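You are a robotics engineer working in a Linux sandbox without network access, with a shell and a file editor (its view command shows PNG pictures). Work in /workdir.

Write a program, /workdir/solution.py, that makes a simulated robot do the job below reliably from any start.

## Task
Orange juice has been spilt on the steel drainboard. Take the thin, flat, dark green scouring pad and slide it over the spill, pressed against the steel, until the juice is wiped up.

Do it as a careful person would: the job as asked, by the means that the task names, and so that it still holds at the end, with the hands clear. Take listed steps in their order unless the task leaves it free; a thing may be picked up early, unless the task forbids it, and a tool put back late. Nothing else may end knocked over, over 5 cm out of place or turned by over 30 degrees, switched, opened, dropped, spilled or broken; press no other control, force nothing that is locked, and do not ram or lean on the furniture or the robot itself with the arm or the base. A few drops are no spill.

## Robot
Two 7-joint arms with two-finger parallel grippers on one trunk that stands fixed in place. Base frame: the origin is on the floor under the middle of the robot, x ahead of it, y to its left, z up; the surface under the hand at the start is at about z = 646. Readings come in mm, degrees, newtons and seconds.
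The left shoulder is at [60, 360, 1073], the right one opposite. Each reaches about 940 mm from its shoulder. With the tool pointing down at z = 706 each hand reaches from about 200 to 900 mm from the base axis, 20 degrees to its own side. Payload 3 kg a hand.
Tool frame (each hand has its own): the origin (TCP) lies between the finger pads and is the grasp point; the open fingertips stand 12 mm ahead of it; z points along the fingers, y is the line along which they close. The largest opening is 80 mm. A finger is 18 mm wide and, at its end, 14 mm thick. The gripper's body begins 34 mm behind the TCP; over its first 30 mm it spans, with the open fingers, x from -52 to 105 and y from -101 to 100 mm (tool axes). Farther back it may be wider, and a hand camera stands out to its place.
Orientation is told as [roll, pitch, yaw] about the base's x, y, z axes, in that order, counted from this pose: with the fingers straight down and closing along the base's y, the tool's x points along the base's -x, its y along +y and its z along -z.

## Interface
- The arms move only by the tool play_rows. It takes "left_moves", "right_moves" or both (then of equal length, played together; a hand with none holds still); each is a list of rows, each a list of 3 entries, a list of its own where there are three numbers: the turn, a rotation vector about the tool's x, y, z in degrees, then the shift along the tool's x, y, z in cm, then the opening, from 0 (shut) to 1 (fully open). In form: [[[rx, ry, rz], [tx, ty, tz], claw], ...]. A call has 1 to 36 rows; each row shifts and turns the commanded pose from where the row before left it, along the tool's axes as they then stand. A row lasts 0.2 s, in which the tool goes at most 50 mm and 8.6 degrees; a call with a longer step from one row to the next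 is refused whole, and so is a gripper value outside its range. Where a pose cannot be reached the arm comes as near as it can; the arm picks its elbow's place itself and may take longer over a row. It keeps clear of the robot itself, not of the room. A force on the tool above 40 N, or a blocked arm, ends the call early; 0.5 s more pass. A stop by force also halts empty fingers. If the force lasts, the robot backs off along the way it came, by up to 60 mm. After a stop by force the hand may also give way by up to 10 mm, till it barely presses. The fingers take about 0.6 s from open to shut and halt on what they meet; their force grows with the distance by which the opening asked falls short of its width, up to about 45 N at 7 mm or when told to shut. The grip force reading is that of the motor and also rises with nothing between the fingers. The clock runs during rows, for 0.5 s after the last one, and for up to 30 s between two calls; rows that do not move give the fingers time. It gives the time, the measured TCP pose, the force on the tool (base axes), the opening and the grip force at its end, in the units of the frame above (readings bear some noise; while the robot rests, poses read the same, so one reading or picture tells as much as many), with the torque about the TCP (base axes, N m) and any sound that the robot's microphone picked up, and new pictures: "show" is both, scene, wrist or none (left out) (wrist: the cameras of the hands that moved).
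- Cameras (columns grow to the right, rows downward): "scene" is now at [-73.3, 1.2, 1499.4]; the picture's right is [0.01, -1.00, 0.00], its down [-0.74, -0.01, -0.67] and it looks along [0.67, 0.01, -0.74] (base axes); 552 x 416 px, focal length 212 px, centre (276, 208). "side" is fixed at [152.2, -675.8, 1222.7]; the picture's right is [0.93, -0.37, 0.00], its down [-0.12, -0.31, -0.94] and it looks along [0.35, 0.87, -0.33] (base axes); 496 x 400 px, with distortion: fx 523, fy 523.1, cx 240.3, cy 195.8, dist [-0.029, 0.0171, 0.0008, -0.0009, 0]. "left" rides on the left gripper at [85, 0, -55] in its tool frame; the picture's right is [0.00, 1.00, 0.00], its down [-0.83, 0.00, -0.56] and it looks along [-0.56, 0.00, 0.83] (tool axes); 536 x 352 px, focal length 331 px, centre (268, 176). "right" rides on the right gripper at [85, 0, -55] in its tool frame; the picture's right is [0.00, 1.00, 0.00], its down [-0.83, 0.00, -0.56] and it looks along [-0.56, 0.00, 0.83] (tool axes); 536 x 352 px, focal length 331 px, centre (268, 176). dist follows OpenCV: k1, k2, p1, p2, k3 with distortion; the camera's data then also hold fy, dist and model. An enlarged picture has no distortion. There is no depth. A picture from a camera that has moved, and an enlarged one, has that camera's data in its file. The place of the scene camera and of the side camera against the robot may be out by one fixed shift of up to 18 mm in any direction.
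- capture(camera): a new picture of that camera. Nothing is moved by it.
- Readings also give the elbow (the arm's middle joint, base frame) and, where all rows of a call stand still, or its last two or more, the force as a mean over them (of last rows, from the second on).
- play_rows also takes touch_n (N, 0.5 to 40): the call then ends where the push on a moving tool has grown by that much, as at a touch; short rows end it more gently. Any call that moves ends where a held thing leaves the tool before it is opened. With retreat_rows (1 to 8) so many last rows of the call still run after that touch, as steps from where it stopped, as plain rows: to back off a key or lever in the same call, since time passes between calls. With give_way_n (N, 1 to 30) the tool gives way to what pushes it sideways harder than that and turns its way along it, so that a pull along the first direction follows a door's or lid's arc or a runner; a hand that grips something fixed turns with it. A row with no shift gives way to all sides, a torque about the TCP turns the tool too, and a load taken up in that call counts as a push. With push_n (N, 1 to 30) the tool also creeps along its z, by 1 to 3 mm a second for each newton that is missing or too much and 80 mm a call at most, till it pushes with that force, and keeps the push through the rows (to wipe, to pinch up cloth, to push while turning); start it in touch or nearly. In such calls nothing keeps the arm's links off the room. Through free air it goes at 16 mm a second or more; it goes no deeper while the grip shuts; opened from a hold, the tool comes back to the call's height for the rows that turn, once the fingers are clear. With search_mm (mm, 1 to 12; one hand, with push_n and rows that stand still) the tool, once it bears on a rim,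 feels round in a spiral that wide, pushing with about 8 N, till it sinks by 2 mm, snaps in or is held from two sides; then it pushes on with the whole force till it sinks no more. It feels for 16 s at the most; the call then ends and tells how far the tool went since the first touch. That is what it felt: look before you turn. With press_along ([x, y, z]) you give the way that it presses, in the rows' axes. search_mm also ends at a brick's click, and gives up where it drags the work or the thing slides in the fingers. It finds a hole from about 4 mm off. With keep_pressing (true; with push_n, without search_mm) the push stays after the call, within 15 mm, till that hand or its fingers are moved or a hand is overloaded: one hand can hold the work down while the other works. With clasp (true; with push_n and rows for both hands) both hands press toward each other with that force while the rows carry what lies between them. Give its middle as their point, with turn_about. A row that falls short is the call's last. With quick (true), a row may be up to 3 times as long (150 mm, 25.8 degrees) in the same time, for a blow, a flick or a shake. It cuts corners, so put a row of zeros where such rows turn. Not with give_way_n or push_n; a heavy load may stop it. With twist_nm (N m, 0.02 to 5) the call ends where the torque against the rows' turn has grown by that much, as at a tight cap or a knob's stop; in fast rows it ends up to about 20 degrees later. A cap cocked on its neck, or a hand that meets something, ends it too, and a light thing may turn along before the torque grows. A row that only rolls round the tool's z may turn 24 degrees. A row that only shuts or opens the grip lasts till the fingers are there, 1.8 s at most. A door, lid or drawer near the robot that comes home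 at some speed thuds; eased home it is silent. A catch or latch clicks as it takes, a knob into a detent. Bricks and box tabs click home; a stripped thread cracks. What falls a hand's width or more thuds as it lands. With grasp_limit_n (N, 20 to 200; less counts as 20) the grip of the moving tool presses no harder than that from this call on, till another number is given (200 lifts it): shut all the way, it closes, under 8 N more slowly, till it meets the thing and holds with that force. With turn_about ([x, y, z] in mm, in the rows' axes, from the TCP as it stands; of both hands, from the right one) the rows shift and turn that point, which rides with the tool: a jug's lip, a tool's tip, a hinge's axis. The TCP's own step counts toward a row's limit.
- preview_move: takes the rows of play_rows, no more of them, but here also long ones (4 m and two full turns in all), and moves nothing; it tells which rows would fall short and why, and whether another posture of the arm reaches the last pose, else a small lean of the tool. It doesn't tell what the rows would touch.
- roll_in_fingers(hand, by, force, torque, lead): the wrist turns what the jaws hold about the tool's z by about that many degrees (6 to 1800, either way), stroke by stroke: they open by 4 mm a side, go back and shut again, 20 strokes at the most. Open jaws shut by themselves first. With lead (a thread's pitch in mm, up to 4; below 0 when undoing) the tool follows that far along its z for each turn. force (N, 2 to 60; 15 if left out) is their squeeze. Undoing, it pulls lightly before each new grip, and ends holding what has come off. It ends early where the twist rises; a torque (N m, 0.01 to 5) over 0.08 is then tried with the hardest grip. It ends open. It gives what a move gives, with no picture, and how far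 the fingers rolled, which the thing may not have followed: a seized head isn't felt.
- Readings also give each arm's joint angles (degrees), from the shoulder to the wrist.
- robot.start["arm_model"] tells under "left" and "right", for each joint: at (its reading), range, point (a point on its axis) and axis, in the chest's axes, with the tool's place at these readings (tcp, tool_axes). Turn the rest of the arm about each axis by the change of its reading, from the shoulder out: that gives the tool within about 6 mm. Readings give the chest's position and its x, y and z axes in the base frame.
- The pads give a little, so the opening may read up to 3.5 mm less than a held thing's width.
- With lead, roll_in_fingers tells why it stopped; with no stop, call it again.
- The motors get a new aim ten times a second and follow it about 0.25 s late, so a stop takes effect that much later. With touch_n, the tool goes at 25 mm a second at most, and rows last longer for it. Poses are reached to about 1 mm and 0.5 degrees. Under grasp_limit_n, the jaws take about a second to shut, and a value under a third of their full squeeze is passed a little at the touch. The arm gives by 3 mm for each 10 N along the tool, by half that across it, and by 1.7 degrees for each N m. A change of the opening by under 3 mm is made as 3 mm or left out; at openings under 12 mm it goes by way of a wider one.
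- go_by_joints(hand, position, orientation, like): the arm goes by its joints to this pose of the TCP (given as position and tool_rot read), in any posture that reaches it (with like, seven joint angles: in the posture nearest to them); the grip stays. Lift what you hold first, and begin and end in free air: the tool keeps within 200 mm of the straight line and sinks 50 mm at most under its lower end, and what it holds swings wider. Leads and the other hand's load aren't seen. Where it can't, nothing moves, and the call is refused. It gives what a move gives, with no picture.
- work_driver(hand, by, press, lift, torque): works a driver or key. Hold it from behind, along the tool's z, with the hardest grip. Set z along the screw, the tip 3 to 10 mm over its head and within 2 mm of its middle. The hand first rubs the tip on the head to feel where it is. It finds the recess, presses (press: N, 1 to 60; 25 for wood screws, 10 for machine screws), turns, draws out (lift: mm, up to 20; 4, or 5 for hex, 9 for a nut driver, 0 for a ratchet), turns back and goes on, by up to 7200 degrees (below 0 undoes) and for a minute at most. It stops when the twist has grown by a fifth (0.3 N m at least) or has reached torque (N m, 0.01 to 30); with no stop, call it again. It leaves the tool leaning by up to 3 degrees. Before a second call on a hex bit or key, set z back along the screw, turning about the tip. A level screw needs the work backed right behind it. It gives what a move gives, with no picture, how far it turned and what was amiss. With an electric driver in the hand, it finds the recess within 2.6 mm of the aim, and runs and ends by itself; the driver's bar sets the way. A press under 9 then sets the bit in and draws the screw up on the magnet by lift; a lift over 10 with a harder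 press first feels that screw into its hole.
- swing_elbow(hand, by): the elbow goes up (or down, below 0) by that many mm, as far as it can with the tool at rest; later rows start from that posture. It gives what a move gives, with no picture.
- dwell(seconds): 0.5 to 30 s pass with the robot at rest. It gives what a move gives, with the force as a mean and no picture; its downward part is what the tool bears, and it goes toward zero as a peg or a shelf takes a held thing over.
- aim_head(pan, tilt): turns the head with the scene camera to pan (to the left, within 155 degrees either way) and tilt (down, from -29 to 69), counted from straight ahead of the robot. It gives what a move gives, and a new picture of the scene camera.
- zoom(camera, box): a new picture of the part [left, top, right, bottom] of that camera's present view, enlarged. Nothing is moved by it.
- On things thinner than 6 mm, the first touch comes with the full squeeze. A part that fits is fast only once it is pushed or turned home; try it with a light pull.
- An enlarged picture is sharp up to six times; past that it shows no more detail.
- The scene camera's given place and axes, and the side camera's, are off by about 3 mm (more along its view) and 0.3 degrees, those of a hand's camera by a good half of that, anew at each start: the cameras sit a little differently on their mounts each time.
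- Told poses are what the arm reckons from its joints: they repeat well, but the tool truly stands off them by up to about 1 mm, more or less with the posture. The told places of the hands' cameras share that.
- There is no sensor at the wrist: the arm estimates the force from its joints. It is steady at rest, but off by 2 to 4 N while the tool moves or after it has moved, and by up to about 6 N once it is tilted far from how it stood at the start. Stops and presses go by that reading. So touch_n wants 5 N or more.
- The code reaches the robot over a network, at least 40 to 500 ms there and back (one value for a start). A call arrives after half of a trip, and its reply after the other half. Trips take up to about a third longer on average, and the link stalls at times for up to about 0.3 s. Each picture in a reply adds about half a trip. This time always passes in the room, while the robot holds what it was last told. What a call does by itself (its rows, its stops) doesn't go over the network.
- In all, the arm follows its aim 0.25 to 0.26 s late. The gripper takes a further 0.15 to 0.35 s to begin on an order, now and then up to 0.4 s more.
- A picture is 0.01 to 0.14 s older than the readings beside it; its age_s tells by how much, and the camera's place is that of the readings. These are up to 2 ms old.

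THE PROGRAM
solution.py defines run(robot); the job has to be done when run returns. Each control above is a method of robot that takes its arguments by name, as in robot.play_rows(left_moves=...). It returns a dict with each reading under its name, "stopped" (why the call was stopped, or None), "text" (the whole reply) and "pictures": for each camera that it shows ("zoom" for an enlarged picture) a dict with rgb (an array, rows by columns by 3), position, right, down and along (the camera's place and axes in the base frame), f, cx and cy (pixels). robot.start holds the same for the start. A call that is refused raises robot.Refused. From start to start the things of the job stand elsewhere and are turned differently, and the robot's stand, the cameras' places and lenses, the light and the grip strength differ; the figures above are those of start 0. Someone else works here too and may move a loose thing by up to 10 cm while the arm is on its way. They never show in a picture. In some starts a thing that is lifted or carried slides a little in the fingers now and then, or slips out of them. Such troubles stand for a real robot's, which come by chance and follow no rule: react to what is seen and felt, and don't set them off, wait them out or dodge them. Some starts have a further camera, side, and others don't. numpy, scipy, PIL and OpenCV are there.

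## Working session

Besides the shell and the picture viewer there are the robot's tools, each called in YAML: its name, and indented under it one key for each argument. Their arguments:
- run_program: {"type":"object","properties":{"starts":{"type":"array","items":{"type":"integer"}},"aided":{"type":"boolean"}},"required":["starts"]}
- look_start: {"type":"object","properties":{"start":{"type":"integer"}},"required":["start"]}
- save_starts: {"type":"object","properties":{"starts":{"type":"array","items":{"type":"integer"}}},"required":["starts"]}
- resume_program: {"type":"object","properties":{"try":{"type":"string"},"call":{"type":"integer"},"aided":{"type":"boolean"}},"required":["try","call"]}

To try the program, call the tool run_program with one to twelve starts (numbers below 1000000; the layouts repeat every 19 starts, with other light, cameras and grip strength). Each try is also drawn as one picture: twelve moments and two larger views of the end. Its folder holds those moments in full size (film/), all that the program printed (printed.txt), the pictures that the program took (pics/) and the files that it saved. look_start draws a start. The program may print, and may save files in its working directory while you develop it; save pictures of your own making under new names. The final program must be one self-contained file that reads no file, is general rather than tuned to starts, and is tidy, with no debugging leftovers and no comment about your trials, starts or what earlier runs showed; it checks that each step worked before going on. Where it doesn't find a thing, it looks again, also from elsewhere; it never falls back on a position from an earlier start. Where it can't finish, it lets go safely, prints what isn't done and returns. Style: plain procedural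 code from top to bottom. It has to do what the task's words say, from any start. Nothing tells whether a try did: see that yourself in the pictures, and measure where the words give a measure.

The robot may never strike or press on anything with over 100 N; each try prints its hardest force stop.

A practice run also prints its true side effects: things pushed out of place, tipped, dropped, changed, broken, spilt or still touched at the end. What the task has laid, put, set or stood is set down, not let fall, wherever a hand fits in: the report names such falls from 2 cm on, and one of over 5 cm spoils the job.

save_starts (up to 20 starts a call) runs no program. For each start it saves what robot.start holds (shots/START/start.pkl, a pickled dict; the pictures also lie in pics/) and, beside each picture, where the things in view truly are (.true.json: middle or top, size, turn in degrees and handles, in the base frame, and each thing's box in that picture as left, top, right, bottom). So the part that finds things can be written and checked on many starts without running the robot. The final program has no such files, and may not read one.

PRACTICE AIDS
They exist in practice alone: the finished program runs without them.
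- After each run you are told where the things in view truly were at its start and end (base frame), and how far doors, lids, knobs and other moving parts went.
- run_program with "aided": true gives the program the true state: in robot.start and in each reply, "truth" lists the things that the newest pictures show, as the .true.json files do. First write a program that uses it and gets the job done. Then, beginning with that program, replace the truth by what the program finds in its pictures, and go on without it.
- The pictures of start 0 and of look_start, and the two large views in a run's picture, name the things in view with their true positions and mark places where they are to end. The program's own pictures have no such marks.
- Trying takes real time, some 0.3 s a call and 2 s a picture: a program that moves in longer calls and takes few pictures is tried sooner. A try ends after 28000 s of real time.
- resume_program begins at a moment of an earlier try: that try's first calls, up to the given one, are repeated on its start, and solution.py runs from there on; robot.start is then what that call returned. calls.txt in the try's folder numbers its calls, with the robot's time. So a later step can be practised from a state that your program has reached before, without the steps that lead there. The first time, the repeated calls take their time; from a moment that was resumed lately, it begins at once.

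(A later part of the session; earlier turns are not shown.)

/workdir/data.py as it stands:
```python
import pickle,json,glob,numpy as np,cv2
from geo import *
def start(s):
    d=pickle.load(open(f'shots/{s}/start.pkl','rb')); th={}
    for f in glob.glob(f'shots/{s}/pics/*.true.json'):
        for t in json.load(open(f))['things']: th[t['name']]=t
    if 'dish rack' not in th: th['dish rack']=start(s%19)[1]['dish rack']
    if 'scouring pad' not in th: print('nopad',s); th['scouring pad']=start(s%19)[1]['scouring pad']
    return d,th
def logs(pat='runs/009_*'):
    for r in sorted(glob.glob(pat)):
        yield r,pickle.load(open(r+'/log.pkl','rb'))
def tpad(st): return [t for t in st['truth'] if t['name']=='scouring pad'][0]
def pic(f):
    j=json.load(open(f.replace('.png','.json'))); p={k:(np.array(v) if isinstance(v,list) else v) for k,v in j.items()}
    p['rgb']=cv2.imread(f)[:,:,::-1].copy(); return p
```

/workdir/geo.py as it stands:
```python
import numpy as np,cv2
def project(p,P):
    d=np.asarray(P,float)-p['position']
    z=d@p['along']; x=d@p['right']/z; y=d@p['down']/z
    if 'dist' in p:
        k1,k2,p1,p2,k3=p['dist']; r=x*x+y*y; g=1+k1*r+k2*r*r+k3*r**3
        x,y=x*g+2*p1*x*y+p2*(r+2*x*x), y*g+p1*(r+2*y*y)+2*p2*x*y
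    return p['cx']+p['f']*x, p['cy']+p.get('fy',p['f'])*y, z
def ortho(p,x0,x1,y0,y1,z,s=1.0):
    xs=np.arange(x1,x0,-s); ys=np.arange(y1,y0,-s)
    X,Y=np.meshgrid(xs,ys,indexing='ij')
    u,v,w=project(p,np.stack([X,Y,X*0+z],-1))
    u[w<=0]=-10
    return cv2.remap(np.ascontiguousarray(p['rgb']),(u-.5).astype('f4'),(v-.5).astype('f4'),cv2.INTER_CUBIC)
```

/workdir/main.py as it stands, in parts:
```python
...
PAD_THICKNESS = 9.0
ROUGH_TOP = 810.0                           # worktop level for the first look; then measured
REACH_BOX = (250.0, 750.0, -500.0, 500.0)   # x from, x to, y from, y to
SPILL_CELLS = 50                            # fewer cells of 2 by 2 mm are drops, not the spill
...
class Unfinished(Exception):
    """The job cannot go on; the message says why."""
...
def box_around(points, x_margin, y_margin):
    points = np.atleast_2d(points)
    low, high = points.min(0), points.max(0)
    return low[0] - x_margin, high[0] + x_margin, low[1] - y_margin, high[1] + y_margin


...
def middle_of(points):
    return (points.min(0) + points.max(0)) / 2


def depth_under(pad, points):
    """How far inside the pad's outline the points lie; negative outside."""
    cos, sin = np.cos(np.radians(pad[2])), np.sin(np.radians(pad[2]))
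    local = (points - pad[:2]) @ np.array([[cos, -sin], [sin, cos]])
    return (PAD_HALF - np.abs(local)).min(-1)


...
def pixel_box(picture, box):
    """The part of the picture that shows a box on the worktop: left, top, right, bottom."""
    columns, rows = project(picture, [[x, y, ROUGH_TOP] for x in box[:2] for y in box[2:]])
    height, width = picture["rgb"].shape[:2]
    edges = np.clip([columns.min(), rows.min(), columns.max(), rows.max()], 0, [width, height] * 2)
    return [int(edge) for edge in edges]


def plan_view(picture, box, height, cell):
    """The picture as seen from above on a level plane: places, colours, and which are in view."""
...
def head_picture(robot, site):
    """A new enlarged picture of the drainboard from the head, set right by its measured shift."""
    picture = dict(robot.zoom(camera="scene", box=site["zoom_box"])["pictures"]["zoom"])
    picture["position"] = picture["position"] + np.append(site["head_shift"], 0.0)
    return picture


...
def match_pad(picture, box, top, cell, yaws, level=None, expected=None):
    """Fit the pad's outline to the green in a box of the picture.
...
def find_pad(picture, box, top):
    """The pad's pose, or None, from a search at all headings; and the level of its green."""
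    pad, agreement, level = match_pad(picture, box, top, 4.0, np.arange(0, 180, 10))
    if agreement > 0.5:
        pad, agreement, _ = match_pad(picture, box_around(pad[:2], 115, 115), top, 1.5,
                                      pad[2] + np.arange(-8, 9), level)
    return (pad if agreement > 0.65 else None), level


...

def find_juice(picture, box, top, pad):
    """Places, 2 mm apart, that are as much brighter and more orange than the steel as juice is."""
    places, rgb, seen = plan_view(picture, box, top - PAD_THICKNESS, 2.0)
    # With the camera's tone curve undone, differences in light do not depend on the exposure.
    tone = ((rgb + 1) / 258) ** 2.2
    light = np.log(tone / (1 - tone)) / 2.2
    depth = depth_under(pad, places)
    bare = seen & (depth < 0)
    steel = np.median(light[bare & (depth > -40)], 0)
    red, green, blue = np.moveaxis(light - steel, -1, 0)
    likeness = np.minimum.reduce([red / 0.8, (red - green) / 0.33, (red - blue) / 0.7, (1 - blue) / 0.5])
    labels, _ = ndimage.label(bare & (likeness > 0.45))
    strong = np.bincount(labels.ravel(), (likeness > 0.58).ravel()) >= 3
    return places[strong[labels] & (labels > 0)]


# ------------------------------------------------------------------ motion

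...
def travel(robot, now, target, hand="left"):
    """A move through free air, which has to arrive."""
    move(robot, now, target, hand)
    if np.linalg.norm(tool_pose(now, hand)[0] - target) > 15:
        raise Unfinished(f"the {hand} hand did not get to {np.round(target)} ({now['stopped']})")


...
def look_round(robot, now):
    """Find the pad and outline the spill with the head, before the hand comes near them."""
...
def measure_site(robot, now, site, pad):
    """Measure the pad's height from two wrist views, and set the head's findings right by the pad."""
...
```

```bash
cd /workdir && python3 - <<'E'
s=open('main.py').read()
a=s.index('def find_juice('); b=s.index('# ------------------------------------------------------------------ motion')
s=s[:a]+'''def log_light(rgb):
    """Colours with the camera's tone curve undone; their differences do not depend on the exposure."""
    tone = ((rgb + 1) / 258) ** 2.2
    return np.log(tone / (1 - tone)) / 2.2


def find_juice(picture, box, top, pad):
    """Places, 2 mm apart, that are brighter and more orange than the steel round the pad, as juice is."""
    places, rgb, seen = plan_view(picture, box_around(pad[:2], 130, 130), top - PAD_THICKNESS, 4.0)
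    depth = depth_under(pad, places)
    steel = np.median(rgb[seen & (depth < 0) & (depth > -40)], 0)
    places, rgb, seen = plan_view(picture, box, top - PAD_THICKNESS, 2.0)
    red, green, blue = np.moveaxis(log_light(rgb) - log_light(steel), -1, 0)
    likeness = np.minimum.reduce([red / 0.8, (red - green) / 0.33, (red - blue) / 0.7, (1 - blue) / 0.5])
    labels, _ = ndimage.label(seen & (depth_under(pad, places) < 0) & (likeness > 0.45))
    strong = np.bincount(labels.ravel(), (likeness > 0.58).ravel()) >= 3
    return places[strong[labels] & (labels > 0)]


'''+s[b:]
open('main.py','w').write(s)
E
cat > t6.py <<'E'
from data import *
import main as M
np.set_printoptions(suppress=True,precision=1,linewidth=200)
class R:
    def __init__(s,a,b): s.a=a; s.b=b; s.n=0
    def aim_head(s,**k): return {'pictures':{'scene':s.a}}
    def zoom(s,**k): s.n+=1; return {'pictures':{'zoom':s.b}}
A=[]
def one(s,a,b):
    th=start(s)[1]; k=np.array(th['dish rack']['centre'][:2]); r=R(a,b)
    site,pad=M.look_round(r,None); e=pad[:2]-th['scouring pad']['centre'][:2]
    j=site['spill']-e-k; A.append(np.r_[r.n,len(j),j.min(0),j.max(0),e])
for s in range(79): p=start(s)[0]['pictures']['scene']; one(s,p,p)
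print(np.percentile(A,[0,50,100],axis=0)); A=[]
for r in sorted(glob.glob('runs/01[23]_*')):
    one(int(r.split('start')[1]),pic(sorted(glob.glob(r+'/pics/*scene.png'))[1]),pic(sorted(glob.glob(r+'/pics/*zoom.png'))[0]))
print(np.percentile(A,[0,50,100],axis=0))
for r in sorted(glob.glob('runs/01[13]_*')):
    s=int(r.split('start')[1]); k=np.array(start(s)[1]['dish rack']['centre'][:2]); p=pic(sorted(glob.glob(r+'/pics/*zoom.png'))[-1])
    pad,_=M.find_pad(p,M.box_around(k+[-240,0],170,300),809); print(r,len(M.find_juice(p,M.box_around(k+[-243,-20],100,210),809,pad)),end='; ')
E
python3 t6.py; sed -n '/^def look_round/,$p' main.py; awk 'length>120' main.py; python3 -m pyflakes main.py
```

```text
[[   1.   832.  -275.8 -147.2 -216.3  -66.   -22.5  -16. ]
 [   1.   937.  -271.5 -143.  -212.2  -62.6   -8.     1.1]
 [   1.  1072.  -268.3 -139.9 -208.6  -58.5    6.5   13.7]]
[[   1.   824.  -271.6 -144.9 -217.4  -64.1  -16.4  -14.2]
 [   1.   834.5 -271.  -143.7 -215.6  -63.7   -8.9    1.6]
 [   1.   869.  -268.4 -141.7 -213.8  -61.7    1.8   13.5]]
runs/011_start0 0; runs/011_start4 0; runs/013_start14 0; runs/013_start3 0; runs/013_start30 0; runs/013_start42 0; runs/013_start7 0; runs/013_start8 0; def look_round(robot, now):
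    """Find the pad and outline the spill with the head, before the hand comes near them."""
    for pan, tilt in ((0, 50), (10, 58), (-25, 50), (30, 50), (0, 35), (0, 68)):
        picture = robot.aim_head(pan=pan, tilt=tilt)["pictures"]["scene"]
        rough, _ = find_pad(picture, REACH_BOX, ROUGH_TOP)
        juice = [] if rough is None else find_juice(picture, box_around(rough[:2], 120, 320), ROUGH_TOP, rough)
        # A close enlargement is the sharper one, a wide one the better exposed.
        for margin in (180, 400) if len(juice) > SPILL_CELLS else ():
            middle = np.median(juice, 0)
            site = {"top": ROUGH_TOP, "head_shift": np.zeros(2),
                    "zoom_box": pixel_box(picture, box_around([rough[:2], middle], margin, margin))}
            enlarged = head_picture(robot, site)
            pad, _ = find_pad(enlarged, box_around(rough[:2], 170, 230), ROUGH_TOP)
            spill = [] if pad is None else find_juice(enlarged, box_around(middle, 80, 95), ROUGH_TOP, pad)
            if 0.7 < len(spill) / len(juice) < 1.4:
                site.update(home=pad[:2], spill=spill, spill_middle=middle_of(spill))
                return site, pad
        travel(robot, now, np.array([380.0, 470.0, 1080.0]))
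    raise Unfinished("the pad and the spill were not found")


def measure_site(robot, now, site, pad):
    """Measure the pad's height from two wrist views, and set the head's findings right by the pad."""
    box = box_around(pad[:2], 170, 230)
    for aside in (0.0, 40.0, -40.0):
        pictures, poses = [], []
        for y in (pad[1] + aside - 100, pad[1] + aside):
            go_to_lookout(robot, now, site, y)
            pictures.append(wrist_picture(robot, now))
            poses.append(find_pad(pictures[-1], box, ROUGH_TOP)[0])
        if poses[0] is None or poses[1] is None:
            continue
        eyes = [picture["position"] for picture in pictures]
        scale = 1 - (poses[1][1] - poses[0][1]) / (eyes[1][1] - eyes[0][1])
        if abs(scale - 1) > 0.2 or abs(poses[1][0] - poses[0][0]) > 6:
            continue
        top = eyes[1][2] - (eyes[1][2] - ROUGH_TOP) / scale
        from_head = head_picture(robot, site)
        near, far = find_pad(pictures[1], box, top)[0], find_pad(from_head, box, top)[0]
        if near is None or far is None or np.linalg.norm(near[:2] - far[:2]) > 45:
            continue
        head, shift = from_head["position"], near[:2] - far[:2]
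        for name in ("home", "spill", "spill_middle"):
            site[name] = head[:2] + (site[name] - head[:2]) * (head[2] - top) / (head[2] - ROUGH_TOP) + shift
        site.update(top=top, head_shift=shift, wiped=np.zeros(len(site["spill"]), bool),
                    hand_limit=site["spill_middle"][0] + 20)
        return near
    raise Unfinished("the pad could not be measured from close by")


def survey(robot, now, site, pad):
    """Look anew where the pad lies and what juice is to be seen."""
    last = pad
    for aside in (0.0, -110.0, 110.0):
        go_to_lookout(robot, now, site, (site["home"][1] + last[1]) / 2 + aside)
        pad, site["level"] = find_pad(wrist_picture(robot, now), box_around(last[:2], 170, 260), site["top"])
        if pad is not None:
            board = box_around(np.vstack([site["spill"], [site["spill_middle"][0], site["home"][1]]]), 50, 55)
            return pad, find_juice(head_picture(robot, site), board, site["top"], pad)
    raise Unfinished("the pad is no longer to be seen on the drainboard")


def plan_route(site, pad, juice):
    """Places for the pad's middle: over all the juice, to and fro, and back to where it lay."""
    middle = site["spill_middle"]
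    way = np.sign(middle[1] - site["home"][1])
    lane, route = pad[0], []
    if len(juice):
        # The pad's middle stays over steel: no farther out than just past the spill's end.
        last_y = way * ((way * site["spill"][:, 1]).max() + 15)
        stroke = np.linspace(site["home"][1], last_y, 60)
        lanes = middle[0] + np.arange(-30.0, 31.0, 2.0)
        cover = np.array([[depth_under(np.array([x, y, pad[2]]), juice) for y in stroke] for x in lanes])
        cover = np.maximum.accumulate(cover.clip(-5, 18), axis=1)
        # Of the lanes that cover the juice well, take one away from the worktop's front edge.
        merit = cover[:, -1].mean(1) + 0.1 * cover[:, -1].min(1) - 0.01 * np.abs(lanes - middle[0] - 10)
        lane, cover = lanes[merit.argmax()], cover[merit.argmax()]
        covered_at = stroke[(cover > cover[-1] - 1).all(1).argmax()]
        end = way * min(max(way * covered_at + 15, way * middle_of(juice)[1]), way * last_y)
        route = [[lane, pad[1]], [lane, end], [lane, end - way * 70], [lane, end]]
    rest = np.array([lane, site["home"][1] + way * 4, pad[2]])
    while depth_under(rest, site["spill"]).max() > -8:
        rest[1] -= way * 2
    return np.array(route + [rest[:2]])


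def take_pad(robot, now, site, pad):
    """Set both fingertips on the pad and press. Returns its pose, or None if it is not under them."""
    # Near the pad's middle, but the hand keeps to the open steel in line with the spill.
    spots = grid(box_around(pad[:2], 40, 40), 2.0).reshape(-1, 2)
    merit = (3 * np.minimum(tip_margin(pad, spots), 15) - np.maximum(spots[:, 0] - site["hand_limit"], 0)
             - 0.2 * np.linalg.norm(spots - pad[:2], axis=1))
    touch = np.append(spots[merit.argmax()], site["top"] + TIP)
    if tool_pose(now)[0][2] > touch[2] + 100:
        travel(robot, now, touch + [-30, 0, 100])

    for height, step, force in ((22.0, 5.0, 8.0), (-14.0, 1.5, 5.0)):
        move(robot, now, touch + [0, 0, height], step=step, touch_n=force)
        if now["stopped"] and tool_pose(now)[0][2] > touch[2] + 14:
            print("The hand met something above the pad; it will keep nearer to the robot.")
            site["hand_limit"] = min(site["hand_limit"], touch[0]) - 10
            return None
        seen = track_pad(robot, now, site, pad)
        if seen is None or np.linalg.norm(seen[:2] - pad[:2]) > 10:
            print("The pad is not where it was seen; looking again.")
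            return None
    if not now["stopped"]:
        print("The fingers did not feel the pad; looking again.")
        site["top"] -= 8
        return None
    push(robot, now, np.zeros(2), 8)
    site["top"] = tool_pose(now)[0][2] - TIP + SINK
    return seen


def slide_pad(robot, now, site, pad, route):
    """Slide the pressed pad along the route, steering by sight. Returns its last pose."""
    for goal in route:
        setbacks = 0
        while np.linalg.norm(goal - pad[:2]) > 5 and setbacks < 3:
            distance = np.linalg.norm(goal - pad[:2])
            length = distance / np.ceil(distance / (MAX_ROWS * SLIDE_STEP))
            before = tool_pose(now)[0]
            push(robot, now, (goal - pad[:2]) * length / distance, min(int(np.ceil(length / SLIDE_STEP)), MAX_ROWS))
            hand = tool_pose(now)[0]
            seen = track_pad(robot, now, site, pad + np.append((hand - before)[:2], 0.0))
            if seen is None or hand[2] < site["top"] + TIP - 2 * SINK:
                print("The pad has left the fingers; looking again.")
                return pad
            pad = seen
            setbacks += np.linalg.norm(goal - pad[:2]) > distance - 0.4 * length
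            if now["left_force"][2] > 2:
                site["wiped"] |= depth_under(pad, site["spill"]) > 0
            if tip_margin(pad, hand[:2]) < 6:
                move(robot, now, hand + [0, 0, 20], step=8.0)
                seen = take_pad(robot, now, site, pad)
                if seen is None:
                    return pad
                pad = seen
    return pad


def wipe_up(robot, now):
    """Wipe and look, until the whole spill has been wiped over and the bare steel shows no juice."""
    clear_the_way(robot, now)
    site, pad = look_round(robot, now)
    pad = measure_site(robot, now, site, pad)
    pad, juice = survey(robot, now, site, pad)
    for _ in range(ROUNDS):
        held = take_pad(robot, now, site, pad)
        if held is not None:
            to_wipe = np.vstack([juice, site["spill"][~site["wiped"]]])
            pad = slide_pad(robot, now, site, held, plan_route(site, held, to_wipe))
        let_go(robot, now)
        pad, juice = survey(robot, now, site, pad)
        in_view = depth_under(pad, site["spill"]).max() < 0
        if site["wiped"].all() and in_view and len(juice) == 0:
            return
    raise Unfinished(f"{site['wiped'].mean():.0%} of the spill was wiped over, "
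                     f"and about {4 * len(juice)} square mm of juice still show")


def run(robot):
    now = dict(robot.start)
    try:
        wipe_up(robot, now)
        print("Done: the juice is wiped up, the pad lies beside the place and the hands are clear.")
    except (Unfinished, robot.Refused) as trouble:
        print("Not done, the juice is not known to be wiped up:", trouble)
        if tool_pose(now)[0][2] < ROUGH_TOP + 100:
            let_go(robot, now)
python3.13: No module named pyflakes
```

```bash
cd /workdir && cat > t7.py <<'E'
from data import *
import main as M,time
np.set_printoptions(suppress=True,precision=1,linewidth=200)
def fp(p,box,top,cell):
    pad,a,level=M.match_pad(p,box,top,4.0,np.arange(0,180,10))
    return M.match_pad(p,M.box_around(pad[:2],115,115),top,cell,pad[2]+np.arange(-8,9),level)[0]
for r in sorted(glob.glob('runs/01[13]_*')):
    s=int(r.split('start')[1]); t=start(s)[1]['scouring pad']['centre']
    P=[pic(f) for f in sorted(glob.glob(r+'/pics/*left.png'))[1:3]]
    o=[]
    for cell in (1.5,1.0,.7):
        t0=time.time()
        q=[fp(p,M.box_around(t[:2],170,230),810,cell) for p in P]; e=[p['position'] for p in P]
        sc=1-(q[1][1]-q[0][1])/(e[1][1]-e[0][1]); o+=[e[1][2]-(e[1][2]-810)/sc,q[1][0]-q[0][0],time.time()-t0]
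    print(r,np.array(o))
E
python3 t7.py
```

```text
runs/011_start0 [805.4  -0.2   0.2 808.   -0.9   0.3 808.6  -0.7   0.4]
runs/011_start4 [809.2   0.1   0.2 810.   -0.    0.3 811.4  -0.    0.5]
runs/013_start14 [810.   -0.1   0.2 810.    0.    0.3 810.   -0.    0.5]
runs/013_start3 [810.    0.3   0.2 809.6  -0.9   0.3 810.   -0.6   0.5]
runs/013_start30 [810.1  -0.4   0.2 810.   -0.    0.3 810.2  -0.2   0.6]
runs/013_start42 [808.6   1.    0.2 806.3   0.8   0.3 807.7   0.5   0.5]
runs/013_start7 [806.9  -0.3   0.2 806.7   0.    0.2 805.9   0.    0.5]
runs/013_start8 [805.4  -0.2   0.2 805.3  -0.    0.3 806.1  -0.1   0.5]
```

```bash
cd /workdir && python3 - <<'E'
s=open('main.py').read()
s=s.replace("box_around(pad[:2], 115, 115), top, 1.5,","box_around(pad[:2], 115, 115), top, 1.0,")
a=s.index('def look_round('); b=s.index('def measure_site(')
s=s[:a]+'''def outline_spill(robot, picture):
    """Find pad and juice in a head picture, then in its enlargement. Returns a new site and the pad, or None."""
    rough, _ = find_pad(picture, REACH_BOX, ROUGH_TOP)
    if rough is None:
        return None
    juice = find_juice(picture, box_around(rough[:2], 120, 320), ROUGH_TOP, rough)
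    if len(juice) < SPILL_CELLS:
        return None
    middle = np.median(juice, 0)
    # A close enlargement is the sharper one, a wide one the better exposed.
    for margin in (180, 400):
        site = {"top": ROUGH_TOP, "head_shift": np.zeros(2),
                "zoom_box": pixel_box(picture, box_around([rough[:2], middle], margin, margin))}
        enlarged = head_picture(robot, site)
        pad, _ = find_pad(enlarged, box_around(rough[:2], 170, 230), ROUGH_TOP)
        if pad is None:
            continue
        spill = find_juice(enlarged, box_around(middle, 80, 95), ROUGH_TOP, pad)
        if 0.6 < len(spill) / len(juice) < 1.4:
            site.update(home=pad[:2], spill=spill, spill_middle=middle_of(spill))
            return site, pad
    return None


def look_round(robot, now):
    """Look for the pad and the spill with the head, before the hand comes near them."""
    for pan, tilt in ((0, 50), (10, 58), (-25, 50), (30, 50), (0, 35), (0, 68)):
        found = outline_spill(robot, robot.aim_head(pan=pan, tilt=tilt)["pictures"]["scene"])
        if found is not None:
            return found
        travel(robot, now, np.array([380.0, 470.0, 1080.0]))
    raise Unfinished("the pad and the spill were not found")


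'''+s[b:]
if not s.endswith('\n'): s+='\n'
open('main.py','w').write(s)
E
python3 t6.py; awk 'length>120' main.py; cp main.py solution.py; md5sum solution.py
```

```text
[[   1.   834.  -276.  -147.2 -216.   -66.   -22.4  -15.8]
 [   1.   938.  -271.6 -143.  -212.   -62.9   -8.2    0.8]
 [   1.  1071.  -268.5 -139.  -207.9  -58.     6.5   13.6]]
[[   1.   825.  -272.  -144.4 -218.   -64.4  -16.8  -14.4]
 [   1.   833.5 -270.3 -143.2 -215.5  -63.6   -9.2    1.4]
 [   1.   861.  -268.5 -141.3 -213.3  -61.9    1.8   13.4]]
runs/011_start0 0; runs/011_start4 0; runs/013_start14 0; runs/013_start3 0; runs/013_start30 0; runs/013_start42 0; runs/013_start7 0; runs/013_start8 0; ebc729ef4fc084bc6cdefd45a1ff9c79  solution.py
```

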